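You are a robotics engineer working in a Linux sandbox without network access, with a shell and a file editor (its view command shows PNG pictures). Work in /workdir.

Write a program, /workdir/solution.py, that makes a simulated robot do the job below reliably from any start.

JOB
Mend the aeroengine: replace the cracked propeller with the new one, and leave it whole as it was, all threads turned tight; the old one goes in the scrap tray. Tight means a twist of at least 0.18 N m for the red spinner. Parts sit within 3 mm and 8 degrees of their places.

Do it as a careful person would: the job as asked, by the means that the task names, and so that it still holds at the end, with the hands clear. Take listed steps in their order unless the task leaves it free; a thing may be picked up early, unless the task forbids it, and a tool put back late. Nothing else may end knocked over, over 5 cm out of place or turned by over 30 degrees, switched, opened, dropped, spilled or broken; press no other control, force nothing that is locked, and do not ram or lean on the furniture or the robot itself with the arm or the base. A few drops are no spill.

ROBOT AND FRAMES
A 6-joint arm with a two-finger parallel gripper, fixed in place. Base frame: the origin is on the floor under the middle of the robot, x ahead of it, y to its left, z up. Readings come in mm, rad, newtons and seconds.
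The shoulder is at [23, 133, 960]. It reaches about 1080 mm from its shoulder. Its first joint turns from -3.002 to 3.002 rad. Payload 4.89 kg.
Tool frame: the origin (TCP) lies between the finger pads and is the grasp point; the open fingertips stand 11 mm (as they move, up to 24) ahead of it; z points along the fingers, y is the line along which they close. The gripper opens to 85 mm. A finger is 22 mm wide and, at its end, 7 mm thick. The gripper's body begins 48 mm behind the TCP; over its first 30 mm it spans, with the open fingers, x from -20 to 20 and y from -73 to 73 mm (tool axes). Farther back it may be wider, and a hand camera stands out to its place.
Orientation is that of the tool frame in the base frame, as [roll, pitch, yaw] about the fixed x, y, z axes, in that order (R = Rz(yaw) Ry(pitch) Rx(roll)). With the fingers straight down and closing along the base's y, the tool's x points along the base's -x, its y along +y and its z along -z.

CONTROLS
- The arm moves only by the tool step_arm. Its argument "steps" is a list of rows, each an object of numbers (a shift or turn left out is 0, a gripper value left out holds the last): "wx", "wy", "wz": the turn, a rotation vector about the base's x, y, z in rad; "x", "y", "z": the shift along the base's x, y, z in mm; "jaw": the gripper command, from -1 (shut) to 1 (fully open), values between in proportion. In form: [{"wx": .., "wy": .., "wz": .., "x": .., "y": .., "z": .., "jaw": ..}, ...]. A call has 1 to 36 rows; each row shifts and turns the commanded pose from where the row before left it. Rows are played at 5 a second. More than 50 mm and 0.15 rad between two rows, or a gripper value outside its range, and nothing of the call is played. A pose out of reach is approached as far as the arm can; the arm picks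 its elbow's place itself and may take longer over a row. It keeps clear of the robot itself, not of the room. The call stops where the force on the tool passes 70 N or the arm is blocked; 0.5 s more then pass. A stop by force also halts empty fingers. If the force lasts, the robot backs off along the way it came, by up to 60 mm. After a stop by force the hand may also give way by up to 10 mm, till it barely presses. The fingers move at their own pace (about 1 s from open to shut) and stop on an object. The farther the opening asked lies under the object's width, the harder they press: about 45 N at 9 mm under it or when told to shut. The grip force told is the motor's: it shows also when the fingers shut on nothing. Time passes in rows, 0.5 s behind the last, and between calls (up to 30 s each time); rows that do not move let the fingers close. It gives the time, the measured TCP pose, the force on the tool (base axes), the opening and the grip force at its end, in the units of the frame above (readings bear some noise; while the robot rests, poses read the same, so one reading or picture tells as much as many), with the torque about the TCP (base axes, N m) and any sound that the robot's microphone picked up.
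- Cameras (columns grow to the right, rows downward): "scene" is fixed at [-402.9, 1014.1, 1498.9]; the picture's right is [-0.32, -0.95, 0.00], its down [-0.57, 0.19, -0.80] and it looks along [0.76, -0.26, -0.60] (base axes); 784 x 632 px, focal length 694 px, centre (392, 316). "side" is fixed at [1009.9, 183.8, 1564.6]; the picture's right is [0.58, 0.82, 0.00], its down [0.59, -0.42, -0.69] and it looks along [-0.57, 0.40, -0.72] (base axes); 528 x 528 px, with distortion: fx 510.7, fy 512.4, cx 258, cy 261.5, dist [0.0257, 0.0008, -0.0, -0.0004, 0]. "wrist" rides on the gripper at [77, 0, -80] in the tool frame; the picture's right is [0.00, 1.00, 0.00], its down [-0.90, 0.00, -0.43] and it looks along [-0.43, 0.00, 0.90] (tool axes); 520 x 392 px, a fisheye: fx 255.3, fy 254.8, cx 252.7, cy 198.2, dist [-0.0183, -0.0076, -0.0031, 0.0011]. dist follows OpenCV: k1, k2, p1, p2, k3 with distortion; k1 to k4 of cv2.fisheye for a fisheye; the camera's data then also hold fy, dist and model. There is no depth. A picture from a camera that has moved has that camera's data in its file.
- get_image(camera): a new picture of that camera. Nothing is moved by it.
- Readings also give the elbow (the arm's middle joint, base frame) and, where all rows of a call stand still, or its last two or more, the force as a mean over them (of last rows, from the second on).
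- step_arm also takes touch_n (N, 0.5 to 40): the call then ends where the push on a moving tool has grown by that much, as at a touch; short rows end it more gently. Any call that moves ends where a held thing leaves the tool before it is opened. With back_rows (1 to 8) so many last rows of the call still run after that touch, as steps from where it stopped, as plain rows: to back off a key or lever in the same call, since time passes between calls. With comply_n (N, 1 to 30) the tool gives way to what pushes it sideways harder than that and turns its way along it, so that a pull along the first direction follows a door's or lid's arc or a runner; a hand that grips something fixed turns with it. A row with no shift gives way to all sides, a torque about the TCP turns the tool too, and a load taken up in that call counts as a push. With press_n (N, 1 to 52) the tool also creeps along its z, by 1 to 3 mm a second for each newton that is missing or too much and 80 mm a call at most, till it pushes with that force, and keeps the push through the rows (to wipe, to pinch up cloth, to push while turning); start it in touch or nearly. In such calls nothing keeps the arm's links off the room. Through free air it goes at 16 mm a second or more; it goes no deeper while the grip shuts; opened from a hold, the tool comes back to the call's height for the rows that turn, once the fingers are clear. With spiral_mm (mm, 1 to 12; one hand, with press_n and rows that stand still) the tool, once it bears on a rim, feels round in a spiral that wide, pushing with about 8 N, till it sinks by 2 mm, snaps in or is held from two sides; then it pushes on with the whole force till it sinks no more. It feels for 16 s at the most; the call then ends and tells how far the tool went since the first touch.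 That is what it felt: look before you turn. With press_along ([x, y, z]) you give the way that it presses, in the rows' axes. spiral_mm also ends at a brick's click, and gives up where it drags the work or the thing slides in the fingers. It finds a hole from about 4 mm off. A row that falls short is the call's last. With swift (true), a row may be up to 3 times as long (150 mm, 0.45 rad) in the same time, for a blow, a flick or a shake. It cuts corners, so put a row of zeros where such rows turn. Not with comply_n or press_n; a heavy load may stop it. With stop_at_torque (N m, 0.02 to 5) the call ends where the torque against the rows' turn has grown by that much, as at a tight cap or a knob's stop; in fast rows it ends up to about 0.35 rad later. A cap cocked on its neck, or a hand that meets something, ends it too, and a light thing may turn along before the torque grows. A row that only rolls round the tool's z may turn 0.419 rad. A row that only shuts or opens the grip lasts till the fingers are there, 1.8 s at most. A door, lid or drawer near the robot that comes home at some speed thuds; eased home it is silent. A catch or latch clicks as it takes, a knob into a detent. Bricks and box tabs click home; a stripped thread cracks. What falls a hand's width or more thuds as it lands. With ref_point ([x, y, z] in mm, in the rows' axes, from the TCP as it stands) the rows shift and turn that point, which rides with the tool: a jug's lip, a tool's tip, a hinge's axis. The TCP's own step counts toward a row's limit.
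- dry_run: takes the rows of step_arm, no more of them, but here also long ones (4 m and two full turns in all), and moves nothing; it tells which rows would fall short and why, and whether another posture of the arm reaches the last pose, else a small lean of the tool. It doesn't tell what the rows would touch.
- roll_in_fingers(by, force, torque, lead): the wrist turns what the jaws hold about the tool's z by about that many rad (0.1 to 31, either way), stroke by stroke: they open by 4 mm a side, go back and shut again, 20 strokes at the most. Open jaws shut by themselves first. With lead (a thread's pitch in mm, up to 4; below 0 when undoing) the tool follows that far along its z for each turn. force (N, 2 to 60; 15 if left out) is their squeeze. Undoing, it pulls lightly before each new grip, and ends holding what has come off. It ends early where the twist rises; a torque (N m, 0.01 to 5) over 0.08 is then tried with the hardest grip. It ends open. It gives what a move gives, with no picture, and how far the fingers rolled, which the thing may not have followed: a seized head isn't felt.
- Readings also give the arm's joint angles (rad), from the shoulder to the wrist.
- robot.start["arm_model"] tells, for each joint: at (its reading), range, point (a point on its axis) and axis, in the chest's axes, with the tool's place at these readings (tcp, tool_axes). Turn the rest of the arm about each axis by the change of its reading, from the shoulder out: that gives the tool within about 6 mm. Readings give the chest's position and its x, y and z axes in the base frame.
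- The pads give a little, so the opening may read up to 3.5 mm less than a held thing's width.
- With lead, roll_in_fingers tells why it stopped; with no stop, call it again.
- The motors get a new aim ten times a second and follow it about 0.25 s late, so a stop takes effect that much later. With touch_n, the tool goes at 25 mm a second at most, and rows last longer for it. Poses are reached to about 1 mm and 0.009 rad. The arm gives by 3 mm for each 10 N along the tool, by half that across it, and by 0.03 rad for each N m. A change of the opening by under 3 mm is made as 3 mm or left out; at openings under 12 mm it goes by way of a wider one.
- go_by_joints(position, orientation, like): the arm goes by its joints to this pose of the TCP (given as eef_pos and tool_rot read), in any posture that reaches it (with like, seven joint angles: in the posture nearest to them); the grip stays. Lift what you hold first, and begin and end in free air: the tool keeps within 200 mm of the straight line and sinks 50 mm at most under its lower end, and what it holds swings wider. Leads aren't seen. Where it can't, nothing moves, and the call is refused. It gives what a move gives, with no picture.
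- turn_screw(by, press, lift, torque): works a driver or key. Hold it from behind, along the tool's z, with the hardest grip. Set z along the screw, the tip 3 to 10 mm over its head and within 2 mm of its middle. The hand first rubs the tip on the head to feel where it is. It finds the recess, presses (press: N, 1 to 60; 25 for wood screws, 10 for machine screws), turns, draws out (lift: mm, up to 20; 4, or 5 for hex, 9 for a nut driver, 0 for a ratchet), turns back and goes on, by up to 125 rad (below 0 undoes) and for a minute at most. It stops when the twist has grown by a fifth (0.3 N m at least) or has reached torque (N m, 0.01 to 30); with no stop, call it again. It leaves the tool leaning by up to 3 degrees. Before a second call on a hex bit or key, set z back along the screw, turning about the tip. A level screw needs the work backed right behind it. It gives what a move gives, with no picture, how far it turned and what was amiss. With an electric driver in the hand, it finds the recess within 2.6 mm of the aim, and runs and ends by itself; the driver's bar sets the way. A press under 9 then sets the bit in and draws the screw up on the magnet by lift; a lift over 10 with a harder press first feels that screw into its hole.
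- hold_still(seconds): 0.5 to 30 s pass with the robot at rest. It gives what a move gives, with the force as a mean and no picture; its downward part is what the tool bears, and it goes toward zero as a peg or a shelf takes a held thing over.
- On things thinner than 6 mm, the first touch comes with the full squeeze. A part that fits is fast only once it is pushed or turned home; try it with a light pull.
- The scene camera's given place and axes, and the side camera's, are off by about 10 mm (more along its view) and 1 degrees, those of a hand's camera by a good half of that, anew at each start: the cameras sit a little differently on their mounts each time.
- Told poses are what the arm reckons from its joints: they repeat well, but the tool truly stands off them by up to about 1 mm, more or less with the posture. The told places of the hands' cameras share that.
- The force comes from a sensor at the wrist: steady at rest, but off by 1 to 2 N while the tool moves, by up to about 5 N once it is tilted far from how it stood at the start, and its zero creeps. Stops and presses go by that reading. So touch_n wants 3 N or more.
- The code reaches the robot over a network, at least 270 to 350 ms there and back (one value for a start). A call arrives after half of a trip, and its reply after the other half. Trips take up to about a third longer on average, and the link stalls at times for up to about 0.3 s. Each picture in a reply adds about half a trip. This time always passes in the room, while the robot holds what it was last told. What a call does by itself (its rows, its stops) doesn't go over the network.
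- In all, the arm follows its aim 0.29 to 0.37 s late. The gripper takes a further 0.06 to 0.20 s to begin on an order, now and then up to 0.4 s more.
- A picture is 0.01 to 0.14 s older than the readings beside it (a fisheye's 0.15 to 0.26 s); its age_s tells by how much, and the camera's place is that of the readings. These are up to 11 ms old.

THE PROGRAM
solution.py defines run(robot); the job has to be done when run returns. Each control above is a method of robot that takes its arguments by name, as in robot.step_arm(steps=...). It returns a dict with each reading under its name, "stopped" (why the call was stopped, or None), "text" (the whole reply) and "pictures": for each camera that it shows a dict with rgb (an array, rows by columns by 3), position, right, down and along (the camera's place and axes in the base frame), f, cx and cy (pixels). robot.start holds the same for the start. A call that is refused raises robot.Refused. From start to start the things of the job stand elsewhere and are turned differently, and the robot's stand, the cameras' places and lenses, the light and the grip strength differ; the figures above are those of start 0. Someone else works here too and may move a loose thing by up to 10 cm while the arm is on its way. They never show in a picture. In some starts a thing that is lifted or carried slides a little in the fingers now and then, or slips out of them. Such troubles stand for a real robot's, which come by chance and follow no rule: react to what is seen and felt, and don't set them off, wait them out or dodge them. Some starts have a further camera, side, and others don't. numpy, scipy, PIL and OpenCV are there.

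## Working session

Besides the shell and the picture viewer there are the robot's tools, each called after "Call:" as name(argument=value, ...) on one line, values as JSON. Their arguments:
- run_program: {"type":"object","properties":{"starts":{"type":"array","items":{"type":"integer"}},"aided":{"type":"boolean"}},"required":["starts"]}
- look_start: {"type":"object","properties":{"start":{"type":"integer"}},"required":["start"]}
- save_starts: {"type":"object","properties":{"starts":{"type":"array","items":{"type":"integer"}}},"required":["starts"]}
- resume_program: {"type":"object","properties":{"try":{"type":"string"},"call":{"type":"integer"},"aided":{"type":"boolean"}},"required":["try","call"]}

Start 0 reads:
t: 0.0
eef_pos: [550.3, 275.7, 1103.2]
tool_rot: [-3.142, 0.002, -3.141]
force: [0.0, 0.0, 0.0]
moment: [0.0, 0.0, 0.0]
finger_gap: 85.2
gripper_force: 0.0
joint angles: [0.272, 0.131, 0.0, 1.531, 1.663, 1.571, 0.272]
elbow: [112.2, 22.1, 1381.0]
chest position: [-0.0, 0.0, 960.0]
chest axes: [[1.0, 0.0, 0.0], [0.0, 1.0, 0.0], [0.0, 0.0, 1.0]]
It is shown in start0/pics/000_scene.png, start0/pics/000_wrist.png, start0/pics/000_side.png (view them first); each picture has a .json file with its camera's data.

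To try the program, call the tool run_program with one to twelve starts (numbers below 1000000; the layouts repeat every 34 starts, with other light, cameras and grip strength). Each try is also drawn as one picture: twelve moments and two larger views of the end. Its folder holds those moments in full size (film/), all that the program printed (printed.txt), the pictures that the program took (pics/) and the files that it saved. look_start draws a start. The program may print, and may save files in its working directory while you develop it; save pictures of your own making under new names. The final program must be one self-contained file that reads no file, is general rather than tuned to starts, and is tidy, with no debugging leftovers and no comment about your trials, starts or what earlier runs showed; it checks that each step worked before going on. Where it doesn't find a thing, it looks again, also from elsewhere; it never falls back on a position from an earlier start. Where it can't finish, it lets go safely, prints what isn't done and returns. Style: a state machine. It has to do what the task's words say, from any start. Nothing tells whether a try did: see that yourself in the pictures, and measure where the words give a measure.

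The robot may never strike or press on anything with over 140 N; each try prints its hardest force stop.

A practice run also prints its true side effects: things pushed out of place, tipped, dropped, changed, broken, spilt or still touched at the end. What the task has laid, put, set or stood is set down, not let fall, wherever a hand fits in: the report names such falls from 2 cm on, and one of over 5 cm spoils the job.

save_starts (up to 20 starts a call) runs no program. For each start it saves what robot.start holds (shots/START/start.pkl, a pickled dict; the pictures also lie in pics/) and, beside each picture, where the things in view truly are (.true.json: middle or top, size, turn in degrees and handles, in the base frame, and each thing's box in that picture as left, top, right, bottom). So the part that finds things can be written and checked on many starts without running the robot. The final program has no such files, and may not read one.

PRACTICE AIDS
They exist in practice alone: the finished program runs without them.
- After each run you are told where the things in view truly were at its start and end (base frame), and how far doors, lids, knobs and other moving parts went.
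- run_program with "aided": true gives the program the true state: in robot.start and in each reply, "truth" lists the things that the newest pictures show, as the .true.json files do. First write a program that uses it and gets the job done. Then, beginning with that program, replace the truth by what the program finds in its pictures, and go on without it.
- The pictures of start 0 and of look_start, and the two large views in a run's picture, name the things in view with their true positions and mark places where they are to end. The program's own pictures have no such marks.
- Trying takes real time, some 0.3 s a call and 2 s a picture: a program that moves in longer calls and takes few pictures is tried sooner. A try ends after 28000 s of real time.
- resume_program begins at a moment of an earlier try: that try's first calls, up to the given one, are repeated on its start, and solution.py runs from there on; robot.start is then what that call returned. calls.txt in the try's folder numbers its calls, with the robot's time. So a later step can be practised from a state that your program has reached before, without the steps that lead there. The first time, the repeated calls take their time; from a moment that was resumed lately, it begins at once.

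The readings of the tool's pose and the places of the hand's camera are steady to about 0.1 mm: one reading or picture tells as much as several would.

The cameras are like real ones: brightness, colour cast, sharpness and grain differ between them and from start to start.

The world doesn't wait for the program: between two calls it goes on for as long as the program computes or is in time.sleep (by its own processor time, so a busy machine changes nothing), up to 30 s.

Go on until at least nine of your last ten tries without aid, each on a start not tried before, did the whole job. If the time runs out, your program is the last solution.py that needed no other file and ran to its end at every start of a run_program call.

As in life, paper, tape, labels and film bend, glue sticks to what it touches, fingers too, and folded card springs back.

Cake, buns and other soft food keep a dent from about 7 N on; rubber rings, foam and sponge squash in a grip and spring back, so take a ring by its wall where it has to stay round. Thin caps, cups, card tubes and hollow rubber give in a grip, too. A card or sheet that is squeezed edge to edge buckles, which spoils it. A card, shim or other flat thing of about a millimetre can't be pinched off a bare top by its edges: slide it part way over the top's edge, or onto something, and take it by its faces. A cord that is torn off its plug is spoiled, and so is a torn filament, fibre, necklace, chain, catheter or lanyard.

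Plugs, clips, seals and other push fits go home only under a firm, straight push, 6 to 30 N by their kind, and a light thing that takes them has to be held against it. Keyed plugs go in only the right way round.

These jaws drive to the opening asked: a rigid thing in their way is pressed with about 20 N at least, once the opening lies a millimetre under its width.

```bash
cd /workdir; ls -laR . | head -50; cat start0/pics/*.json; nproc; free -g; python3 -c "import cv2, scipy, numpy; print(cv2.__version__, scipy.__version__, numpy.__version__)"; pip list 2>/dev/null
```

```text
.:
total 16
drwxr-xr-x  4 agent agent 4096 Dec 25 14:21 .
drwxr-xr-x 22 root  root  4096 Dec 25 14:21 ..
drwxr-xr-x  2 agent agent 4096 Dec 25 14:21 pics
drwxr-xr-x  3 agent agent 4096 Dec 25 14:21 start0

./pics:
total 8
drwxr-xr-x 2 agent agent 4096 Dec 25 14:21 .
drwxr-xr-x 4 agent agent 4096 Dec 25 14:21 ..

./start0:
total 12
drwxr-xr-x 3 agent agent 4096 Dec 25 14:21 .
drwxr-xr-x 4 agent agent 4096 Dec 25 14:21 ..
drwxr-xr-x 2 agent agent 4096 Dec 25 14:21 pics

./start0/pics:
total 1356
drwxr-xr-x 2 agent agent   4096 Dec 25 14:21 .
drwxr-xr-x 3 agent agent   4096 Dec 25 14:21 ..
-rw-r--r-- 1 agent agent    198 Jan  1  1970 000_scene.json
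-rw-r--r-- 1 agent agent 712437 Jan  1  1970 000_scene.png
-rw-r--r-- 1 agent agent    270 Jan  1  1970 000_side.json
-rw-r--r-- 1 agent agent 374542 Jan  1  1970 000_side.png
-rw-r--r-- 1 agent agent    269 Jan  1  1970 000_wrist.json
-rw-r--r-- 1 agent agent 277754 Jan  1  1970 000_wrist.png
{"position": [-402.9, 1014.1, 1498.9], "right": [-0.3233, -0.9463, 0.0], "down": [-0.5663, 0.1935, -0.8012], "along": [0.7581, -0.259, -0.5984], "f": 693.6, "cx": 392.0, "cy": 316.0, "age_s": 0.096}{"position": [1009.9, 183.8, 1564.6], "right": [0.5784, 0.8157, 0.0], "down": [0.5874, -0.4165, -0.6939], "along": [-0.5661, 0.4014, -0.72], "f": 510.7, "cx": 258.0, "cy": 261.5, "fy": 512.4, "dist": [0.0257, 0.0008, -0.0, -0.0004, 0], "model": "radial", "age_s": 0.092}{"position": [472.6, 275.8, 1183.3], "right": [-0.0, 1.0, -0.0012], "down": [0.9021, 0.0006, 0.4315], "along": [0.4315, -0.001, -0.9021], "f": 255.3, "cx": 252.7, "cy": 198.2, "fy": 254.8, "dist": [-0.0183, -0.0076, -0.0031, 0.0011], "model": "fisheye", "age_s": 0.182}2
               total        used        free      shared  buff/cache   available
Mem:               3           0           3           0           0           3
Swap:              0           0           0
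4.12.0 1.16.1 2.3.5
```

View /workdir/start0/pics/000_scene.png

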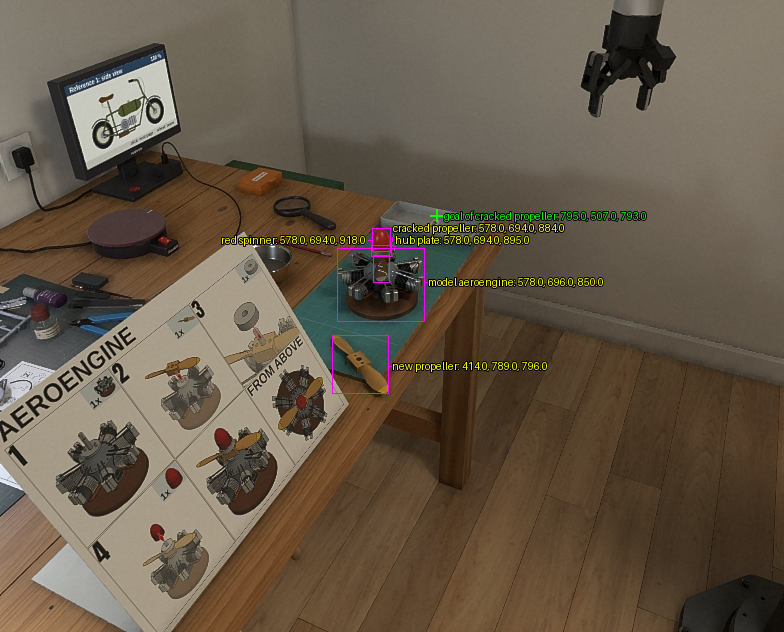

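View /workdir/start0/pics/000_wrist.png

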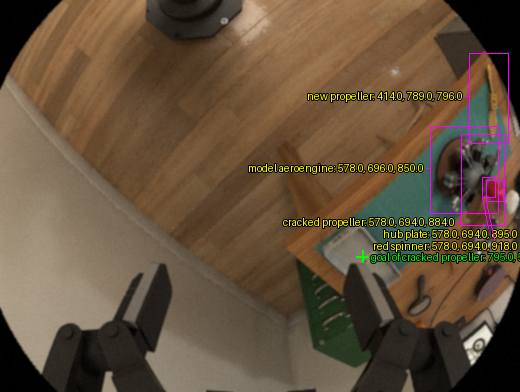

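View /workdir/start0/pics/000_side.png

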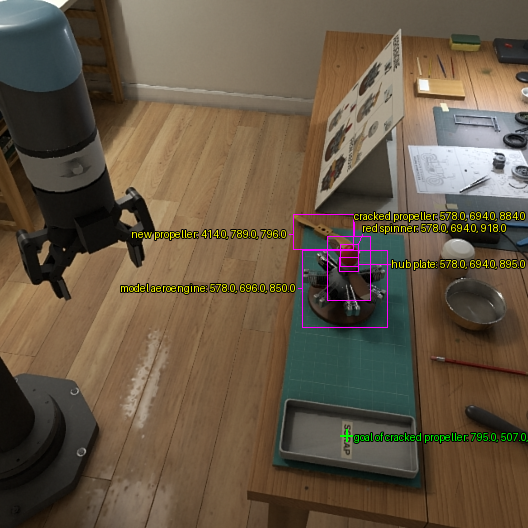

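Call:
save_starts(starts=[0,1,2,3,4,5,6,7,8,9,10,11,12,13,14,15,16,17,18,19])

```text
shots/0: start.pkl, pics/000_scene.true.json, pics/000_wrist.true.json, pics/000_side.true.json
shots/1: start.pkl, pics/000_scene.true.json, pics/000_wrist.true.json, pics/000_side.true.json
shots/2: start.pkl, pics/000_scene.true.json, pics/000_wrist.true.json, pics/000_side.true.json
shots/3: start.pkl, pics/000_scene.true.json, pics/000_wrist.true.json, pics/000_side.true.json
shots/4: start.pkl, pics/000_scene.true.json, pics/000_wrist.true.json, pics/000_side.true.json
shots/5: start.pkl, pics/000_scene.true.json, pics/000_wrist.true.json, pics/000_side.true.json
shots/6: start.pkl, pics/000_scene.true.json, pics/000_wrist.true.json, pics/000_side.true.json
shots/7: start.pkl, pics/000_scene.true.json, pics/000_wrist.true.json, pics/000_side.true.json
shots/8: start.pkl, pics/000_scene.true.json, pics/000_wrist.true.json, pics/000_side.true.json
shots/9: start.pkl, pics/000_scene.true.json, pics/000_wrist.true.json, pics/000_side.true.json
shots/10: start.pkl, pics/000_scene.true.json, pics/000_wrist.true.json, pics/000_side.true.json
shots/11: start.pkl, pics/000_scene.true.json, pics/000_wrist.true.json, pics/000_side.true.json
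shots/12: start.pkl, pics/000_scene.true.json, pics/000_wrist.true.json, pics/000_side.true.json
shots/13: start.pkl, pics/000_scene.true.json, pics/000_wrist.true.json, pics/000_side.true.json
shots/14: start.pkl, pics/000_scene.true.json, pics/000_wrist.true.json, pics/000_side.true.json
shots/15: start.pkl, pics/000_scene.true.json, pics/000_wrist.true.json, pics/000_side.true.json
shots/16: start.pkl, pics/000_scene.true.json, pics/000_wrist.true.json, pics/000_side.true.json
shots/17: start.pkl, pics/000_scene.true.json, pics/000_wrist.true.json, pics/000_side.true.json
shots/18: start.pkl, pics/000_scene.true.json, pics/000_wrist.true.json, pics/000_side.true.json
shots/19: start.pkl, pics/000_scene.true.json, pics/000_wrist.true.json, pics/000_side.true.json
```

```bash
cd /workdir; ls -R shots | head -40; cat shots/0/pics/*.true.json | head -150
```

```text
shots:
0
1
10
11
12
13
14
15
16
17
18
19
2
3
4
5
6
7
8
9

shots/0:
pics
start.pkl

shots/0/pics:
000_scene.json
000_scene.png
000_scene.true.json
000_side.json
000_side.png
000_side.true.json
000_wrist.json
000_wrist.png
000_wrist.true.json

shots/1:
pics
start.pkl
{"time_s": 0.0, "things": [{"name": "model aeroengine", "centre": [578.0, 696.0, 850.0], "size": [157.0, 153.0, 122.0], "yaw": -18.0, "tilt": 0, "foot_top_z": [789.0, 911.0], "box": [337, 248, 424, 321]}, {"name": "new propeller", "centre": [414.0, 789.0, 796.0], "size": [168.0, 26.0, 14.0], "yaw": -167.0, "tilt": 0, "foot_top_z": [789.0, 803.0], "box": [332, 335, 388, 393]}, {"name": "hub plate", "centre": [578.0, 694.0, 895.0], "size": [34.0, 32.0, 9.0], "yaw": -18.0, "tilt": 0, "foot_top_z": [891.0, 900.0], "box": [371, 245, 391, 256]}, {"name": "red spinner", "centre": [578.0, 694.0, 918.0], "size": [30.0, 30.0, 36.0], "yaw": -18.0, "tilt": 0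, "foot_top_z": [900.0, 935.0], "box": [372, 228, 390, 251]}, {"name": "cracked propeller", "centre": [578.0, 694.0, 884.0], "size": [168.0, 26.0, 14.0], "yaw": -18.0, "tilt": 0, "foot_top_z": [877.0, 891.0], "box": [373, 255, 389, 282]}, {"name": "scrap tray", "top": [795.0, 507.0, 793.0], "size": [82.0, 196.0], "yaw": -45.0}]}{"time_s": 0.0, "things": [{"name": "model aeroengine", "centre": [578.0, 696.0, 850.0], "size": [157.0, 153.0, 122.0], "yaw": -18.0, "tilt": 0, "foot_top_z": [789.0, 911.0], "box": [302, 250, 387, 327]}, {"name": "new propeller", "centre": [414.0, 789.0, 796.0], "size": [168.0, 26.0, 14.0], "yaw": -167.0, "tilt": 0, "foot_top_z": [789.0, 803.0], "box": [293, 214, 353, 249]}, {"name": "hub plate", "centre": [578.0, 694.0, 895.0], "size": [34.0, 32.0, 9.0], "yaw": -18.0, "tilt": 0, "foot_top_z": [891.0, 900.0], "box": [339, 257, 358, 271]}, {"name": "red spinner", "centre": [578.0, 694.0, 918.0], "size": [30.0, 30.0, 36.0], "yaw": -18.0, "tilt": 0, "foot_top_z": [900.0, 935.0], "box": [340, 244, 358, 266]}, {"name": "cracked propeller", "centre": [578.0, 694.0, 884.0], "size": [168.0, 26.0, 14.0], "yaw": -18.0, "tilt": 0, "foot_top_z": [877.0, 891.0], "box": [327, 236, 370, 300]}, {"name": "scrap tray", "top": [795.0, 507.0, 793.0], "size": [82.0, 196.0], "yaw": -45.0}]}{"time_s": 0.0, "things": [{"name": "model aeroengine", "centre": [578.0, 696.0, 850.0], "size": [157.0, 153.0, 122.0], "yaw": -18.0, "tilt": 0, "foot_top_z": [789.0, 911.0], "box": [430, 126, 498, 213]}, {"name": "new propeller", "centre": [414.0, 789.0, 796.0], "size": [168.0, 26.0, 14.0], "yaw": -167.0, "tilt": 0, "foot_top_z": [789.0, 803.0], "box": [469, 53, 508, 143]}, {"name": "hub plate", "centre": [578.0, 694.0, 895.0], "size": [34.0, 32.0, 9.0], "yaw": -18.0, "tilt": 0, "foot_top_z":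 [891.0, 900.0], "box": [482, 177, 495, 197]}, {"name": "red spinner", "centre": [578.0, 694.0, 918.0], "size": [30.0, 30.0, 36.0], "yaw": -18.0, "tilt": 0, "foot_top_z": [900.0, 935.0], "box": [486, 180, 503, 201]}, {"name": "cracked propeller", "centre": [578.0, 694.0, 884.0], "size": [168.0, 26.0, 14.0], "yaw": -18.0, "tilt": 0, "foot_top_z": [877.0, 891.0], "box": [461, 134, 504, 225]}, {"name": "scrap tray", "top": [795.0, 507.0, 793.0], "size": [82.0, 196.0], "yaw": -45.0}]}
```

Call:
save_starts(starts=[20,21,22,23,24,25,26,27,28,29,30,31,32,33,34,35,68,69,102,103])

```text
shots/20: start.pkl, pics/000_scene.true.json, pics/000_wrist.true.json, pics/000_side.true.json
shots/21: start.pkl, pics/000_scene.true.json, pics/000_wrist.true.json, pics/000_side.true.json
shots/22: start.pkl, pics/000_scene.true.json, pics/000_wrist.true.json, pics/000_side.true.json
shots/23: start.pkl, pics/000_scene.true.json, pics/000_wrist.true.json, pics/000_side.true.json
shots/24: start.pkl, pics/000_scene.true.json, pics/000_wrist.true.json, pics/000_side.true.json
shots/25: start.pkl, pics/000_scene.true.json, pics/000_wrist.true.json, pics/000_side.true.json
shots/26: start.pkl, pics/000_scene.true.json, pics/000_wrist.true.json, pics/000_side.true.json
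shots/27: start.pkl, pics/000_scene.true.json, pics/000_wrist.true.json, pics/000_side.true.json
shots/28: start.pkl, pics/000_scene.true.json, pics/000_wrist.true.json, pics/000_side.true.json
shots/29: start.pkl, pics/000_scene.true.json, pics/000_wrist.true.json, pics/000_side.true.json
shots/30: start.pkl, pics/000_scene.true.json, pics/000_wrist.true.json, pics/000_side.true.json
shots/31: start.pkl, pics/000_scene.true.json, pics/000_wrist.true.json, pics/000_side.true.json
shots/32: start.pkl, pics/000_scene.true.json, pics/000_wrist.true.json, pics/000_side.true.json
shots/33: start.pkl, pics/000_scene.true.json, pics/000_wrist.true.json, pics/000_side.true.json
shots/34: start.pkl, pics/000_scene.true.json, pics/000_wrist.true.json, pics/000_side.true.json
shots/35: start.pkl, pics/000_scene.true.json, pics/000_wrist.true.json, pics/000_side.true.json
shots/68: start.pkl, pics/000_scene.true.json, pics/000_wrist.true.json, pics/000_side.true.json
shots/69: start.pkl, pics/000_scene.true.json, pics/000_wrist.true.json, pics/000_side.true.json
shots/102: start.pkl, pics/000_scene.true.json, pics/000_wrist.true.json, pics/000_side.true.json
shots/103: start.pkl, pics/000_scene.true.json, pics/000_wrist.true.json, pics/000_side.true.json
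```

```bash
cd /workdir; cat > summ.py <<'E'
import pickle, json, glob, os, numpy as np
np.set_printoptions(suppress=True, precision=2, linewidth=200)
for s in sorted(int(x) for x in os.listdir('shots')):
    d=pickle.load(open(f'shots/{s}/start.pkl','rb'))
    th={}
    for f in glob.glob(f'shots/{s}/pics/*.true.json'):
        for t in json.load(open(f))['things']: th[t['name']]=t
    print(s, list(d['pictures']), d['eef_pos'], d['tool_rot'], d['arm_model'][0] if isinstance(d['arm_model'],list) else '', d.get('chest position'))
    for n,t in th.items(): print('    ',n,t.get('centre',t.get('top')),t['size'],t['yaw'],t.get('foot_top_z'))
d=pickle.load(open(f'shots/0/start.pkl','rb'))
for k,v in d.items():
    if k!='pictures': print(k,':',v)
print({k:v for k,v in d['pictures']['wrist'].items() if k!='rgb'})
E
python3 summ.py
```

```text
0 ['scene', 'wrist', 'side'] [550.3, 275.7, 1103.2] [-3.142, 0.002, -3.141]  [-0.0, 0.0, 960.0]
     model aeroengine [578.0, 696.0, 850.0] [157.0, 153.0, 122.0] -18.0 [789.0, 911.0]
     new propeller [414.0, 789.0, 796.0] [168.0, 26.0, 14.0] -167.0 [789.0, 803.0]
     hub plate [578.0, 694.0, 895.0] [34.0, 32.0, 9.0] -18.0 [891.0, 900.0]
     red spinner [578.0, 694.0, 918.0] [30.0, 30.0, 36.0] -18.0 [900.0, 935.0]
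     cracked propeller [578.0, 694.0, 884.0] [168.0, 26.0, 14.0] -18.0 [877.0, 891.0]
     scrap tray [795.0, 507.0, 793.0] [82.0, 196.0] -45.0 None
1 ['scene', 'wrist', 'side'] [276.9, 465.0, 1179.0] [3.14, 0.0, -3.14]  [-0.1, -0.2, 959.9]
     model aeroengine [681.0, 403.0, 850.0] [157.0, 153.0, 122.0] -60.0 [789.0, 911.0]
     new propeller [541.0, 539.0, 796.0] [168.0, 26.0, 14.0] 117.0 [789.0, 803.0]
     hub plate [679.0, 402.0, 895.0] [34.0, 32.0, 9.0] -60.0 [891.0, 900.0]
     red spinner [679.0, 402.0, 918.0] [30.0, 30.0, 36.0] -60.0 [900.0, 935.0]
     cracked propeller [679.0, 402.0, 884.0] [168.0, 26.0, 14.0] -60.0 [877.0, 891.0]
     scrap tray [815.0, 300.0, 793.0] [82.0, 196.0] -44.0 None
2 ['scene', 'wrist', 'side'] [601.2, 89.6, 1074.8] [3.139, 0.0, -3.14]  [-0.1, 0.1, 960.0]
     model aeroengine [630.0, 605.0, 850.0] [157.0, 153.0, 122.0] 2.0 [789.0, 911.0]
     new propeller [377.0, 778.0, 796.0] [168.0, 26.0, 14.0] 30.0 [789.0, 803.0]
     hub plate [630.0, 604.0, 895.0] [34.0, 32.0, 9.0] 2.0 [891.0, 900.0]
     red spinner [630.0, 604.0, 918.0] [30.0, 30.0, 36.0] 2.0 [900.0, 935.0]
     cracked propeller [630.0, 604.0, 884.0] [168.0, 26.0, 14.0] 2.0 [877.0, 891.0]
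     scrap tray [760.0, 492.0, 793.0] [82.0, 196.0] -42.0 None
3 ['scene', 'wrist', 'side'] [521.2, 206.7, 1165.8] [3.142, 0.0, 3.141]  [0.1, 0.0, 960.0]
     model aeroengine [672.0, 455.0, 850.0] [157.0, 153.0, 122.0] -46.0 [789.0, 911.0]
     new propeller [584.0, 591.0, 796.0] [168.0, 26.0, 14.0] -106.0 [789.0, 803.0]
     hub plate [671.0, 454.0, 895.0] [34.0, 32.0, 9.0] -46.0 [891.0, 900.0]
     red spinner [671.0, 454.0, 918.0] [30.0, 30.0, 36.0] -46.0 [900.0, 935.0]
     cracked propeller [671.0, 454.0, 884.0] [168.0, 26.0, 14.0] -46.0 [877.0, 891.0]
     scrap tray [761.0, 338.0, 793.0] [82.0, 196.0] -45.0 None
4 ['scene', 'wrist', 'side'] [354.0, 492.9, 1115.4] [3.142, 0.0, 3.142]  [-0.0, 0.1, 959.9]
     model aeroengine [522.0, 535.0, 850.0] [157.0, 153.0, 122.0] -7.0 [789.0, 911.0]
     new propeller [299.0, 743.0, 794.0] [168.0, 26.0, 14.0] 43.0 [780.0, 807.0]
     hub plate [521.0, 533.0, 895.0] [34.0, 32.0, 9.0] -7.0 [891.0, 900.0]
     red spinner [521.0, 533.0, 918.0] [30.0, 30.0, 36.0] -7.0 [900.0, 935.0]
     cracked propeller [521.0, 533.0, 884.0] [168.0, 26.0, 14.0] -7.0 [877.0, 891.0]
     scrap tray [672.0, 407.0, 793.0] [82.0, 196.0] -45.0 None
     teal project board [517.0, 563.0, 784.0] [550.0, 220.0, 9.0] -45.0 [780.0, 789.0]
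5 ['scene', 'wrist', 'side'] [197.1, 458.6, 1150.1] [3.14, 0.002, -3.14]  [0.0, -0.2, 960.1]
     model aeroengine [603.0, 542.0, 850.0] [157.0, 153.0, 122.0] -92.0 [789.0, 911.0]
     new propeller [474.0, 631.0, 796.0] [168.0, 26.0, 14.0] 46.0 [789.0, 803.0]
     hub plate [601.0, 542.0, 895.0] [34.0, 32.0, 9.0] -92.0 [891.0, 900.0]
     red spinner [601.0, 542.0, 918.0] [30.0, 30.0, 36.0] -92.0 [900.0, 935.0]
     cracked propeller [601.0, 542.0, 884.0] [168.0, 26.0, 14.0] -92.0 [877.0, 891.0]
     scrap tray [792.0, 320.0, 793.0] [82.0, 196.0] -44.0 None
6 ['scene', 'wrist', 'side'] [398.3, 421.7, 1180.2] [-3.142, 0.0, -3.141]  [0.1, 0.0, 959.9]
     model aeroengine [558.0, 693.0, 850.0] [157.0, 153.0, 122.0] -88.0 [789.0, 911.0]
     new propeller [428.0, 824.0, 796.0] [168.0, 26.0, 14.0] 43.0 [789.0, 803.0]
     hub plate [556.0, 693.0, 895.0] [34.0, 32.0, 9.0] -88.0 [891.0, 900.0]
     red spinner [556.0, 693.0, 918.0] [30.0, 30.0, 36.0] -88.0 [900.0, 935.0]
     cracked propeller [556.0, 693.0, 884.0] [168.0, 26.0, 14.0] -88.0 [877.0, 891.0]
     scrap tray [734.0, 501.0, 793.0] [82.0, 196.0] -47.0 None
7 ['scene', 'wrist', 'side'] [442.4, 228.8, 1174.6] [-3.142, 0.002, -3.14]  [0.1, -0.2, 960.1]
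     model aeroengine [442.0, 659.0, 850.0] [157.0, 153.0, 122.0] -54.0 [789.0, 911.0]
     new propeller [344.0, 760.0, 796.0] [168.0, 26.0, 14.0] 45.0 [789.0, 803.0]
     hub plate [440.0, 658.0, 895.0] [34.0, 32.0, 9.0] -54.0 [891.0, 900.0]
     red spinner [440.0, 658.0, 918.0] [30.0, 30.0, 36.0] -54.0 [900.0, 935.0]
     cracked propeller [440.0, 658.0, 884.0] [168.0, 26.0, 14.0] -54.0 [877.0, 891.0]
     scrap tray [658.0, 445.0, 793.0] [82.0, 196.0] -45.0 None
8 ['scene', 'wrist', 'side'] [459.5, 387.4, 1114.7] [3.141, 0.002, 3.141]  [0.2, 0.0, 959.9]
     model aeroengine [510.0, 694.0, 850.0] [157.0, 153.0, 122.0] -29.0 [789.0, 911.0]
     new propeller [314.0, 807.0, 796.0] [168.0, 26.0, 14.0] -136.0 [789.0, 803.0]
     hub plate [509.0, 692.0, 895.0] [34.0, 32.0, 9.0] -29.0 [891.0, 900.0]
     red spinner [509.0, 692.0, 918.0] [30.0, 30.0, 36.0] -29.0 [900.0, 935.0]
     cracked propeller [509.0, 692.0, 884.0] [168.0, 26.0, 14.0] -29.0 [877.0, 891.0]
     scrap tray [670.0, 505.0, 801.0] [90.0, 205.0, 24.0] -45.0 [789.0, 813.0]
     teal project board [514.0, 660.0, 784.0] [550.0, 220.0, 9.0] -45.0 [780.0, 789.0]
9 ['scene', 'wrist', 'side'] [249.6, 427.7, 1161.9] [3.14, 0.0, -3.142]  [-0.1, 0.1, 959.9]
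     model aeroengine [566.0, 660.0, 850.0] [157.0, 153.0, 122.0] -102.0 [789.0, 911.0]
     new propeller [406.0, 754.0, 796.0] [168.0, 26.0, 14.0] 32.0 [789.0, 803.0]
     hub plate [565.0, 661.0, 895.0] [34.0, 32.0, 9.0] -102.0 [891.0, 900.0]
     red spinner [565.0, 661.0, 918.0] [30.0, 30.0, 36.0] -102.0 [900.0, 935.0]
     cracked propeller [565.0, 661.0, 884.0] [168.0, 26.0, 14.0] -102.0 [877.0, 891.0]
     scrap tray [750.0, 482.0, 793.0] [82.0, 196.0] -43.0 None
10 ['scene', 'wrist', 'side'] [98.8, 574.9, 1125.7] [-3.142, 0.0, -3.141]  [-0.0, -0.1, 959.9]
     model aeroengine [618.0, 570.0, 850.0] [157.0, 153.0, 122.0] -13.0 [789.0, 911.0]
     new propeller [528.0, 768.0, 796.0] [168.0, 26.0, 14.0] 55.0 [789.0, 803.0]
     hub plate [618.0, 568.0, 895.0] [34.0, 32.0, 9.0] -13.0 [891.0, 900.0]
     red spinner [618.0, 568.0, 918.0] [30.0, 30.0, 36.0] -13.0 [900.0, 935.0]
     cracked propeller [618.0, 568.0, 884.0] [168.0, 26.0, 14.0] -13.0 [877.0, 891.0]
     scrap tray [765.0, 457.0, 793.0] [82.0, 196.0] -46.0 None
11 ['scene', 'wrist', 'side'] [161.9, 513.0, 1081.8] [3.14, 0.0, 3.14]  [-0.0, 0.2, 959.9]
     model aeroengine [590.0, 530.0, 850.0] [157.0, 153.0, 122.0] -63.0 [789.0, 911.0]
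     new propeller [345.0, 744.0, 796.0] [168.0, 26.0, 14.0] -129.0 [789.0, 803.0]
     hub plate [589.0, 529.0, 895.0] [34.0, 32.0, 9.0] -63.0 [891.0, 900.0]
     red spinner [589.0, 529.0, 918.0] [30.0, 30.0, 36.0] -63.0 [900.0, 935.0]
     cracked propeller [589.0, 529.0, 884.0] [168.0, 26.0, 14.0] -63.0 [877.0, 891.0]
     scrap tray [687.0, 407.0, 793.0] [82.0, 196.0] -45.0 None
12 ['scene', 'wrist', 'side'] [423.1, 146.7, 1133.9] [3.141, 0.0, -3.142]  [0.0, -0.1, 960.0]
     model aeroengine [453.0, 661.0, 850.0] [157.0, 153.0, 122.0] -64.0 [789.0, 911.0]
     new propeller [355.0, 754.0, 796.0] [168.0, 26.0, 14.0] 43.0 [789.0, 803.0]
     hub plate [451.0, 661.0, 895.0] [34.0, 32.0, 9.0] -64.0 [891.0, 900.0]
     red spinner [451.0, 661.0, 918.0] [30.0, 30.0, 36.0] -64.0 [900.0, 935.0]
     cracked propeller [451.0, 661.0, 884.0] [168.0, 26.0, 14.0] -64.0 [877.0, 891.0]
     scrap tray [658.0, 428.0, 793.0] [82.0, 196.0] -47.0 None
13 ['scene', 'wrist', 'side'] [374.7, 223.3, 1111.7] [3.142, 0.0, -3.142]  [-0.2, 0.1, 959.9]
     model aeroengine [600.0, 578.0, 850.0] [157.0, 153.0, 122.0] -99.0 [789.0, 911.0]
     new propeller [485.0, 716.0, 796.0] [168.0, 26.0, 14.0] 60.0 [789.0, 803.0]
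     hub plate [599.0, 578.0, 895.0] [34.0, 32.0, 9.0] -99.0 [891.0, 900.0]
     red spinner [599.0, 578.0, 918.0] [30.0, 30.0, 36.0] -99.0 [900.0, 935.0]
     cracked propeller [599.0, 578.0, 884.0] [168.0, 26.0, 14.0] -99.0 [877.0, 891.0]
     scrap tray [802.0, 372.0, 793.0] [82.0, 196.0] -46.0 None
14 ['scene', 'wrist', 'side'] [24.6, 531.0, 1090.7] [-3.141, 0.0, 3.142]  [-0.1, 0.1, 960.0]
     model aeroengine [594.0, 677.0, 850.0] [157.0, 153.0, 122.0] -31.0 [789.0, 911.0]
     new propeller [430.0, 744.0, 796.0] [168.0, 26.0, 14.0] -157.0 [789.0, 803.0]
     hub plate [593.0, 676.0, 895.0] [34.0, 32.0, 9.0] -31.0 [891.0, 900.0]
     red spinner [593.0, 676.0, 918.0] [30.0, 30.0, 36.0] -31.0 [900.0, 935.0]
     cracked propeller [593.0, 676.0, 884.0] [168.0, 26.0, 14.0] -31.0 [877.0, 891.0]
     scrap tray [699.0, 534.0, 793.0] [82.0, 196.0] -45.0 None
15 ['scene', 'wrist', 'side'] [377.6, 467.4, 1131.4] [3.14, 0.002, -3.14]  [0.1, 0.1, 959.9]
     model aeroengine [724.0, 587.0, 850.0] [157.0, 153.0, 122.0] -54.0 [789.0, 911.0]
     new propeller [469.0, 747.0, 796.0] [168.0, 26.0, 14.0] -132.0 [789.0, 803.0]
     hub plate [723.0, 586.0, 895.0] [34.0, 32.0, 9.0] -54.0 [891.0, 900.0]
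     red spinner [723.0, 586.0, 918.0] [30.0, 30.0, 36.0] -54.0 [900.0, 935.0]
     cracked propeller [723.0, 586.0, 884.0] [168.0, 26.0, 14.0] -54.0 [877.0, 891.0]
     scrap tray [830.0, 467.0, 793.0] [82.0, 196.0] -45.0 None
16 ['scene', 'wrist', 'side'] [530.4, 180.0, 1090.1] [-3.14, 0.0, 3.141]  [-0.0, 0.0, 960.1]
     model aeroengine [583.0, 633.0, 850.0] [157.0, 153.0, 122.0] -57.0 [789.0, 911.0]
     new propeller [478.0, 809.0, 796.0] [168.0, 26.0, 14.0] 97.0 [789.0, 803.0]
     hub plate [582.0, 632.0, 895.0] [34.0, 32.0, 9.0] -57.0 [891.0, 900.0]
     red spinner [582.0, 632.0, 918.0] [30.0, 30.0, 36.0] -57.0 [900.0, 935.0]
     cracked propeller [582.0, 632.0, 884.0] [168.0, 26.0, 14.0] -57.0 [877.0, 891.0]
     scrap tray [783.0, 471.0, 793.0] [82.0, 196.0] -43.0 None
17 ['scene', 'wrist', 'side'] [294.9, 336.2, 1144.4] [3.142, 0.0, 3.141]  [0.1, -0.1, 960.1]
     model aeroengine [578.0, 537.0, 850.0] [157.0, 153.0, 122.0] -30.0 [789.0, 911.0]
     new propeller [400.0, 637.0, 796.0] [168.0, 26.0, 14.0] -113.0 [789.0, 803.0]
     hub plate [577.0, 536.0, 895.0] [34.0, 32.0, 9.0] -30.0 [891.0, 900.0]
     red spinner [577.0, 536.0, 918.0] [30.0, 30.0, 36.0] -30.0 [900.0, 935.0]
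     cracked propeller [577.0, 536.0, 884.0] [168.0, 26.0, 14.0] -30.0 [877.0, 891.0]
     scrap tray [689.0, 398.0, 793.0] [82.0, 196.0] -46.0 None
18 ['scene', 'wrist', 'side'] [447.5, 84.1, 1163.3] [3.141, -0.002, -3.14]  [-0.1, 0.0, 960.0]
     model aeroengine [593.0, 531.0, 850.0] [157.0, 153.0, 122.0] -16.0 [789.0, 911.0]
     new propeller [503.0, 742.0, 796.0] [168.0, 26.0, 14.0] -110.0 [789.0, 803.0]
     hub plate [593.0, 529.0, 895.0] [34.0, 32.0, 9.0] -16.0 [891.0, 900.0]
     red spinner [593.0, 529.0, 918.0] [30.0, 30.0, 36.0] -16.0 [900.0, 935.0]
     cracked propeller [593.0, 529.0, 884.0] [168.0, 26.0, 14.0] -16.0 [877.0, 891.0]
     scrap tray [770.0, 384.0, 793.0] [82.0, 196.0] -47.0 None
19 ['scene', 'wrist', 'side'] [560.1, 0.6, 1184.1] [3.142, 0.0, 3.141]  [-0.1, 0.0, 959.9]
     model aeroengine [644.0, 611.0, 850.0] [157.0, 153.0, 122.0] -97.0 [789.0, 911.0]
     new propeller [453.0, 747.0, 793.0] [168.0, 26.0, 14.0] -138.0 [778.0, 807.0]
     hub plate [643.0, 611.0, 895.0] [34.0, 32.0, 9.0] -97.0 [891.0, 900.0]
     red spinner [643.0, 611.0, 918.0] [30.0, 30.0, 36.0] -97.0 [900.0, 935.0]
     cracked propeller [643.0, 611.0, 884.0] [168.0, 26.0, 14.0] -97.0 [877.0, 891.0]
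     scrap tray [823.0, 406.0, 793.0] [82.0, 196.0] -46.0 None
20 ['scene', 'wrist', 'side'] [398.6, 300.2, 1125.6] [3.141, 0.0, 3.142]  [0.1, 0.1, 959.8]
     model aeroengine [647.0, 623.0, 850.0] [157.0, 153.0, 122.0] -60.0 [789.0, 911.0]
     new propeller [482.0, 726.0, 796.0] [168.0, 26.0, 14.0] 78.0 [789.0, 803.0]
     hub plate [646.0, 623.0, 895.0] [34.0, 32.0, 9.0] -60.0 [891.0, 900.0]
     red spinner [646.0, 623.0, 918.0] [30.0, 30.0, 36.0] -60.0 [900.0, 935.0]
     cracked propeller [646.0, 623.0, 884.0] [168.0, 26.0, 14.0] -60.0 [877.0, 891.0]
     scrap tray [756.0, 471.0, 793.0] [82.0, 196.0] -46.0 None
21 ['scene', 'wrist', 'side'] [103.2, 550.8, 1099.5] [3.142, 0.0, 3.142]  [-0.1, -0.2, 959.9]
     model aeroengine [470.0, 608.0, 850.0] [157.0, 153.0, 122.0] -88.0 [789.0, 911.0]
     new propeller [352.0, 712.0, 796.0] [168.0, 26.0, 14.0] 30.0 [789.0, 803.0]
     hub plate [469.0, 608.0, 895.0] [34.0, 32.0, 9.0] -88.0 [891.0, 900.0]
     red spinner [469.0, 608.0, 918.0] [30.0, 30.0, 36.0] -88.0 [900.0, 935.0]
     cracked propeller [469.0, 608.0, 884.0] [168.0, 26.0, 14.0] -88.0 [877.0, 891.0]
     scrap tray [652.0, 426.0, 793.0] [82.0, 196.0] -46.0 None
22 ['scene', 'wrist', 'side'] [156.0, 583.2, 1080.6] [3.141, 0.0, -3.141]  [-0.1, -0.0, 959.8]
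     model aeroengine [666.0, 631.0, 850.0] [157.0, 153.0, 122.0] -57.0 [789.0, 911.0]
     new propeller [594.0, 750.0, 796.0] [168.0, 26.0, 14.0] 48.0 [789.0, 803.0]
     hub plate [665.0, 631.0, 895.0] [34.0, 32.0, 9.0] -57.0 [891.0, 900.0]
     red spinner [665.0, 631.0, 918.0] [30.0, 30.0, 36.0] -57.0 [900.0, 935.0]
     cracked propeller [665.0, 631.0, 884.0] [168.0, 26.0, 14.0] -57.0 [877.0, 891.0]
     scrap tray [821.0, 459.0, 793.0] [82.0, 196.0] -45.0 None
23 ['scene', 'wrist', 'side'] [205.8, 461.5, 1141.4] [-3.141, 0.0, 3.141]  [-0.1, 0.1, 960.0]
     model aeroengine [615.0, 579.0, 850.0] [157.0, 153.0, 122.0] -53.0 [789.0, 911.0]
     new propeller [531.0, 676.0, 796.0] [168.0, 26.0, 14.0] 40.0 [789.0, 803.0]
     hub plate [613.0, 578.0, 895.0] [34.0, 32.0, 9.0] -53.0 [891.0, 900.0]
     red spinner [613.0, 578.0, 918.0] [30.0, 30.0, 36.0] -53.0 [900.0, 935.0]
     cracked propeller [613.0, 578.0, 884.0] [168.0, 26.0, 14.0] -53.0 [877.0, 891.0]
     scrap tray [813.0, 417.0, 793.0] [82.0, 196.0] -44.0 None
24 ['scene', 'wrist', 'side'] [221.6, 452.5, 1149.3] [-3.141, 0.0, -3.141]  [-0.1, 0.2, 960.0]
     model aeroengine [633.0, 550.0, 850.0] [157.0, 153.0, 122.0] -63.0 [789.0, 911.0]
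     new propeller [529.0, 689.0, 796.0] [168.0, 26.0, 14.0] -111.0 [789.0, 803.0]
     hub plate [632.0, 549.0, 895.0] [34.0, 32.0, 9.0] -63.0 [891.0, 900.0]
     red spinner [632.0, 549.0, 918.0] [30.0, 30.0, 36.0] -63.0 [900.0, 935.0]
     cracked propeller [632.0, 549.0, 884.0] [168.0, 26.0, 14.0] -63.0 [877.0, 891.0]
     scrap tray [747.0, 405.0, 793.0] [82.0, 196.0] -45.0 None
25 ['scene', 'wrist', 'side'] [471.1, 73.4, 1134.7] [3.141, 0.002, -3.137]  [0.0, 0.0, 959.9]
     model aeroengine [639.0, 589.0, 850.0] [157.0, 153.0, 122.0] -14.0 [789.0, 911.0]
     new propeller [494.0, 707.0, 796.0] [168.0, 26.0, 14.0] 38.0 [789.0, 803.0]
     hub plate [638.0, 588.0, 895.0] [34.0, 32.0, 9.0] -14.0 [891.0, 900.0]
     red spinner [638.0, 588.0, 918.0] [30.0, 30.0, 36.0] -14.0 [900.0, 935.0]
     cracked propeller [638.0, 588.0, 884.0] [168.0, 26.0, 14.0] -14.0 [877.0, 891.0]
     scrap tray [830.0, 390.0, 793.0] [82.0, 196.0] -48.0 None
26 ['scene', 'wrist', 'side'] [474.7, 401.0, 1129.4] [3.14, -0.002, 3.138]  [-0.1, -0.1, 960.0]
     model aeroengine [580.0, 688.0, 850.0] [157.0, 153.0, 122.0] -58.0 [789.0, 911.0]
     new propeller [468.0, 873.0, 796.0] [168.0, 26.0, 14.0] 1.0 [789.0, 803.0]
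     hub plate [579.0, 687.0, 895.0] [34.0, 32.0, 9.0] -58.0 [891.0, 900.0]
     red spinner [579.0, 687.0, 918.0] [30.0, 30.0, 36.0] -58.0 [900.0, 935.0]
     cracked propeller [579.0, 687.0, 884.0] [168.0, 26.0, 14.0] -58.0 [877.0, 891.0]
     scrap tray [776.0, 534.0, 793.0] [82.0, 196.0] -44.0 None
27 ['scene', 'wrist', 'side'] [441.6, 346.0, 1180.0] [3.14, 0.0, -3.141]  [0.1, -0.0, 960.1]
     model aeroengine [589.0, 532.0, 850.0] [157.0, 153.0, 122.0] -47.0 [789.0, 911.0]
     new propeller [507.0, 712.0, 796.0] [168.0, 26.0, 14.0] 164.0 [789.0, 803.0]
     hub plate [588.0, 531.0, 895.0] [34.0, 32.0, 9.0] -47.0 [891.0, 900.0]
     red spinner [588.0, 531.0, 918.0] [30.0, 30.0, 36.0] -47.0 [900.0, 935.0]
     cracked propeller [588.0, 531.0, 884.0] [168.0, 26.0, 14.0] -47.0 [877.0, 891.0]
     scrap tray [702.0, 374.0, 793.0] [82.0, 196.0] -48.0 None
28 ['scene', 'wrist', 'side'] [17.4, 454.7, 1098.6] [-3.141, -0.002, 3.14]  [-0.0, -0.1, 960.0]
     model aeroengine [434.0, 696.0, 850.0] [157.0, 153.0, 122.0] -85.0 [789.0, 911.0]
     new propeller [374.0, 910.0, 792.0] [168.0, 26.0, 14.0] 44.0 [780.0, 804.0]
     hub plate [432.0, 696.0, 895.0] [34.0, 32.0, 9.0] -85.0 [891.0, 900.0]
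     red spinner [432.0, 696.0, 918.0] [30.0, 30.0, 36.0] -85.0 [900.0, 935.0]
     cracked propeller [432.0, 696.0, 884.0] [168.0, 26.0, 14.0] -85.0 [877.0, 891.0]
     scrap tray [667.0, 490.0, 793.0] [82.0, 196.0] -46.0 None
29 ['scene', 'wrist', 'side'] [461.6, 276.4, 1076.3] [3.142, -0.002, -3.141]  [-0.0, -0.0, 960.0]
     model aeroengine [571.0, 700.0, 850.0] [157.0, 153.0, 122.0] -53.0 [789.0, 911.0]
     new propeller [453.0, 801.0, 796.0] [168.0, 26.0, 14.0] 43.0 [789.0, 803.0]
     hub plate [570.0, 699.0, 895.0] [34.0, 32.0, 9.0] -53.0 [891.0, 900.0]
     red spinner [570.0, 699.0, 918.0] [30.0, 30.0, 36.0] -53.0 [900.0, 935.0]
     cracked propeller [570.0, 699.0, 884.0] [168.0, 26.0, 14.0] -53.0 [877.0, 891.0]
     scrap tray [754.0, 474.0, 793.0] [82.0, 196.0] -47.0 None
30 ['scene', 'wrist', 'side'] [471.9, 272.5, 1184.0] [-3.141, 0.0, -3.141]  [0.1, -0.0, 960.2]
     model aeroengine [481.0, 576.0, 850.0] [157.0, 153.0, 122.0] -82.0 [789.0, 911.0]
     new propeller [320.0, 692.0, 796.0] [168.0, 26.0, 14.0] 27.0 [789.0, 803.0]
     hub plate [480.0, 576.0, 895.0] [34.0, 32.0, 9.0] -82.0 [891.0, 900.0]
     red spinner [480.0, 576.0, 918.0] [30.0, 30.0, 36.0] -82.0 [900.0, 935.0]
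     cracked propeller [480.0, 576.0, 884.0] [168.0, 26.0, 14.0] -82.0 [877.0, 891.0]
     scrap tray [704.0, 392.0, 793.0] [82.0, 196.0] -45.0 None
31 ['scene', 'wrist', 'side'] [307.3, 422.3, 1166.2] [3.141, 0.0, -3.142]  [0.2, 0.1, 960.0]
     model aeroengine [575.0, 702.0, 850.0] [157.0, 153.0, 122.0] -41.0 [789.0, 911.0]
     new propeller [493.0, 886.0, 796.0] [168.0, 26.0, 14.0] 40.0 [789.0, 803.0]
     hub plate [574.0, 701.0, 895.0] [34.0, 32.0, 9.0] -41.0 [891.0, 900.0]
     red spinner [574.0, 701.0, 918.0] [30.0, 30.0, 36.0] -41.0 [900.0, 935.0]
     cracked propeller [574.0, 701.0, 884.0] [168.0, 26.0, 14.0] -41.0 [877.0, 891.0]
     scrap tray [743.0, 574.0, 793.0] [82.0, 196.0] -44.0 None
32 ['scene', 'wrist', 'side'] [508.6, 144.7, 1177.8] [3.142, 0.0, 3.141]  [0.0, -0.1, 960.1]
     model aeroengine [419.0, 661.0, 850.0] [157.0, 153.0, 122.0] -10.0 [789.0, 911.0]
     new propeller [296.0, 811.0, 794.0] [168.0, 26.0, 14.0] -137.0 [777.0, 810.0]
     hub plate [419.0, 660.0, 895.0] [34.0, 32.0, 9.0] -10.0 [891.0, 900.0]
     red spinner [419.0, 660.0, 918.0] [30.0, 30.0, 36.0] -10.0 [900.0, 935.0]
     cracked propeller [419.0, 660.0, 884.0] [168.0, 26.0, 14.0] -10.0 [877.0, 891.0]
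     scrap tray [649.0, 454.0, 793.0] [82.0, 196.0] -43.0 None
33 ['scene', 'wrist', 'side'] [429.1, 295.8, 1182.0] [3.142, -0.002, 3.138]  [0.0, 0.1, 959.9]
     model aeroengine [499.0, 643.0, 850.0] [157.0, 153.0, 122.0] -57.0 [789.0, 911.0]
     new propeller [375.0, 747.0, 796.0] [168.0, 26.0, 14.0] 26.0 [789.0, 803.0]
     hub plate [498.0, 642.0, 895.0] [34.0, 32.0, 9.0] -57.0 [891.0, 900.0]
     red spinner [498.0, 642.0, 918.0] [30.0, 30.0, 36.0] -57.0 [900.0, 935.0]
     cracked propeller [498.0, 642.0, 884.0] [168.0, 26.0, 14.0] -57.0 [877.0, 891.0]
     scrap tray [703.0, 463.0, 793.0] [82.0, 196.0] -46.0 None
34 ['scene', 'wrist', 'side'] [410.9, 418.2, 1159.6] [3.142, 0.0, 3.141]  [0.0, 0.2, 960.0]
     model aeroengine [578.0, 696.0, 850.0] [157.0, 153.0, 122.0] -18.0 [789.0, 911.0]
     new propeller [414.0, 789.0, 796.0] [168.0, 26.0, 14.0] -167.0 [789.0, 803.0]
     hub plate [577.0, 695.0, 895.0] [34.0, 32.0, 9.0] -18.0 [891.0, 900.0]
     red spinner [577.0, 695.0, 918.0] [30.0, 30.0, 36.0] -18.0 [900.0, 935.0]
     cracked propeller [577.0, 695.0, 884.0] [168.0, 26.0, 14.0] -18.0 [877.0, 891.0]
     scrap tray [795.0, 508.0, 793.0] [82.0, 196.0] -44.0 None
35 ['scene', 'wrist', 'side'] [537.4, 124.2, 1079.5] [-3.141, 0.0, 3.141]  [-0.0, -0.1, 960.1]
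     model aeroengine [681.0, 403.0, 850.0] [157.0, 153.0, 122.0] -60.0 [789.0, 911.0]
     new propeller [541.0, 539.0, 796.0] [168.0, 26.0, 14.0] 117.0 [789.0, 803.0]
     hub plate [679.0, 402.0, 895.0] [34.0, 32.0, 9.0] -60.0 [891.0, 900.0]
     red spinner [679.0, 402.0, 918.0] [30.0, 30.0, 36.0] -60.0 [900.0, 935.0]
     cracked propeller [679.0, 402.0, 884.0] [168.0, 26.0, 14.0] -60.0 [877.0, 891.0]
     scrap tray [815.0, 300.0, 801.0] [90.0, 205.0, 24.0] -44.0 [789.0, 813.0]
68 ['scene', 'wrist', 'side'] [635.6, 113.6, 1074.4] [3.14, 0.0, -3.14]  [-0.1, -0.0, 959.8]
     model aeroengine [578.0, 696.0, 850.0] [157.0, 153.0, 122.0] -18.0 [789.0, 911.0]
     new propeller [414.0, 789.0, 796.0] [168.0, 26.0, 14.0] -167.0 [789.0, 803.0]
     hub plate [577.0, 695.0, 895.0] [34.0, 32.0, 9.0] -18.0 [891.0, 900.0]
     red spinner [577.0, 695.0, 918.0] [30.0, 30.0, 36.0] -18.0 [900.0, 935.0]
     cracked propeller [577.0, 695.0, 884.0] [168.0, 26.0, 14.0] -18.0 [877.0, 891.0]
     scrap tray [795.0, 508.0, 793.0] [82.0, 196.0] -44.0 None
69 ['scene', 'wrist', 'side'] [459.5, 356.3, 1101.1] [-3.142, 0.0, -3.142]  [0.1, -0.0, 960.2]
     model aeroengine [681.0, 403.0, 850.0] [157.0, 153.0, 122.0] -60.0 [789.0, 911.0]
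     new propeller [541.0, 539.0, 796.0] [168.0, 26.0, 14.0] 117.0 [789.0, 803.0]
     hub plate [679.0, 402.0, 895.0] [34.0, 32.0, 9.0] -60.0 [891.0, 900.0]
     red spinner [679.0, 402.0, 918.0] [30.0, 30.0, 36.0] -60.0 [900.0, 935.0]
     cracked propeller [679.0, 402.0, 884.0] [168.0, 26.0, 14.0] -60.0 [877.0, 891.0]
     scrap tray [815.0, 300.0, 793.0] [82.0, 196.0] -44.0 None
     teal project board [658.0, 454.0, 784.0] [550.0, 220.0, 9.0] -44.0 [780.0, 789.0]
102 ['scene', 'wrist', 'side'] [584.7, 276.7, 1124.6] [-3.142, 0.001, -3.14]  [-0.0, 0.1, 959.9]
     model aeroengine [578.0, 696.0, 850.0] [157.0, 153.0, 122.0] -18.0 [789.0, 911.0]
     new propeller [414.0, 789.0, 796.0] [168.0, 26.0, 14.0] -167.0 [789.0, 803.0]
     hub plate [577.0, 695.0, 895.0] [34.0, 32.0, 9.0] -18.0 [891.0, 900.0]
     red spinner [577.0, 695.0, 918.0] [30.0, 30.0, 36.0] -18.0 [900.0, 935.0]
     cracked propeller [577.0, 695.0, 884.0] [168.0, 26.0, 14.0] -18.0 [877.0, 891.0]
     scrap tray [795.0, 508.0, 793.0] [82.0, 196.0] -44.0 None
103 ['scene', 'wrist', 'side'] [168.7, 488.0, 1093.7] [-3.14, 0.002, -3.141]  [0.0, 0.0, 960.1]
     model aeroengine [681.0, 403.0, 850.0] [157.0, 153.0, 122.0] -60.0 [789.0, 911.0]
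     new propeller [541.0, 539.0, 796.0] [168.0, 26.0, 14.0] 117.0 [789.0, 803.0]
     hub plate [679.0, 402.0, 895.0] [34.0, 32.0, 9.0] -60.0 [891.0, 900.0]
     red spinner [679.0, 402.0, 918.0] [30.0, 30.0, 36.0] -60.0 [900.0, 935.0]
     cracked propeller [679.0, 402.0, 884.0] [168.0, 26.0, 14.0] -60.0 [877.0, 891.0]
     scrap tray [815.0, 300.0, 793.0] [82.0, 196.0] -44.0 None
     aeroengine leaflet [290.0, 827.0, 913.0] [420.0, 193.0, 265.0] -48.0 [780.0, 1045.0]
stopped : None
text : t: 0.0
eef_pos: [550.3, 275.7, 1103.2]
tool_rot: [-3.142, 0.002, -3.141]
force: [0.0, 0.0, 0.0]
moment: [0.0, 0.0, 0.0]
finger_gap: 85.2
gripper_force: 0.0
joint angles: [0.272, 0.131, 0.0, 1.531, 1.663, 1.571, 0.272]
elbow: [112.2, 22.1, 1381.0]
chest position: [-0.0, 0.0, 960.0]
chest axes: [[1.0, 0.0, 0.0], [0.0, 1.0, 0.0], [0.0, 0.0, 1.0]]
t : 0.0
eef_pos : [550.3, 275.7, 1103.2]
tool_rot : [-3.142, 0.002, -3.141]
force : [0.0, 0.0, 0.0]
moment : [0.0, 0.0, 0.0]
finger_gap : 85.2
gripper_force : 0.0
joint angles : [0.272, 0.131, 0.0, 1.531, 1.663, 1.571, 0.272]
elbow : [112.2, 22.1, 1381.0]
chest position : [-0.0, 0.0, 960.0]
chest axes : [[1.0, 0.0, 0.0], [0.0, 1.0, 0.0], [0.0, 0.0, 1.0]]
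arm_model : {'at': [0.2721, 0.13142, 0.0, 1.53153, 1.664, 1.57115, 0.2714], 'range': [[-2.96706, 2.96706], [-1.65806, 1.95477], [0.0, 0.0], [0.03491, 2.86234], [-1.15192, 4.76475], [-2.96706, 2.96706], [-3.05433, 3.05433]], 'point': [[60.0, 0.0, 0.0], [22.9, 132.9, 0.0], [22.9, 132.9, 0.0], [111.7, 21.7, 421.3], [487.7, 126.6, 385.3], [453.6, 248.9, 385.3], [550.0, 275.8, 285.4]], 'axis': [[0.0, 0.0, 1.0], [-0.2687, 0.9632, 0.0], [0.0, 0.0, 0.0], [-0.2687, 0.9632, 0.0], [0.2687, -0.9632, 0.0], [-0.9632, -0.2687, -0.0011], [0.0012, -0.0001, -1.0]], 'slides': [False, False, False, False, False, False, False], 'tcp': [550.2, 275.7, 143.4], 'tool_axes': [[-1.0, -0.0006, -0.0012], [-0.0006, 1.0, -0.0001], [0.0012, -0.0001, -1.0]]}
{'position': array([ 472.6,  275.8, 1183.3]), 'right': array([-0.,  1., -0.]), 'down': array([0.9 , 0.  , 0.43]), 'along': array([ 0.43, -0.  , -0.9 ]), 'f': 255.3, 'cx': 252.7, 'cy': 198.2, 'fy': 254.8, 'dist': array([-0.02, -0.01, -0.  ,  0.  ]), 'model': 'fisheye', 'age_s': 0.182}
```

```bash
cd /workdir; mkdir -p v; cat > mont.py <<'E'
import sys, cv2, numpy as np
def mont(files,out,cols=3,w=None,labels=None):
    ims=[cv2.imread(f) if isinstance(f,str) else f for f in files]
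    if w is None: w=ims[0].shape[1]
    h=int(ims[0].shape[0]*w/ims[0].shape[1])
    ims=[cv2.resize(i,(w,h),interpolation=cv2.INTER_AREA if w<i.shape[1] else cv2.INTER_CUBIC) for i in ims]
    for k,i in enumerate(ims):
        l=labels[k] if labels else (files[k][-28:] if isinstance(files[k],str) else str(k))
        cv2.putText(i,l,(3,14),0,0.45,(0,255,255),1)
    while len(ims)%cols: ims.append(np.zeros_like(ims[0]))
    cv2.imwrite(out,np.vstack([np.hstack(ims[i:i+cols]) for i in range(0,len(ims),cols)]))
if __name__=='__main__':
    mont(sys.argv[4:],sys.argv[1],int(sys.argv[2]),int(sys.argv[3]))
E
python3 mont.py v/a.png 3 640 shots/{1,2,3,4,5,6,7,8,9}/pics/000_scene.png
python3 mont.py v/b.png 4 480 shots/{1,2,3,4,5,6,7,8,9,10,11,12}/pics/000_side.png
python3 -c "
import cv2
i=cv2.imread('shots/0/pics/000_scene.png')[220:632,0:440]
cv2.imwrite('v/c.png',cv2.resize(i,None,fx=3.5,fy=3.5,interpolation=cv2.INTER_CUBIC))"
```

```text
(no output)
```

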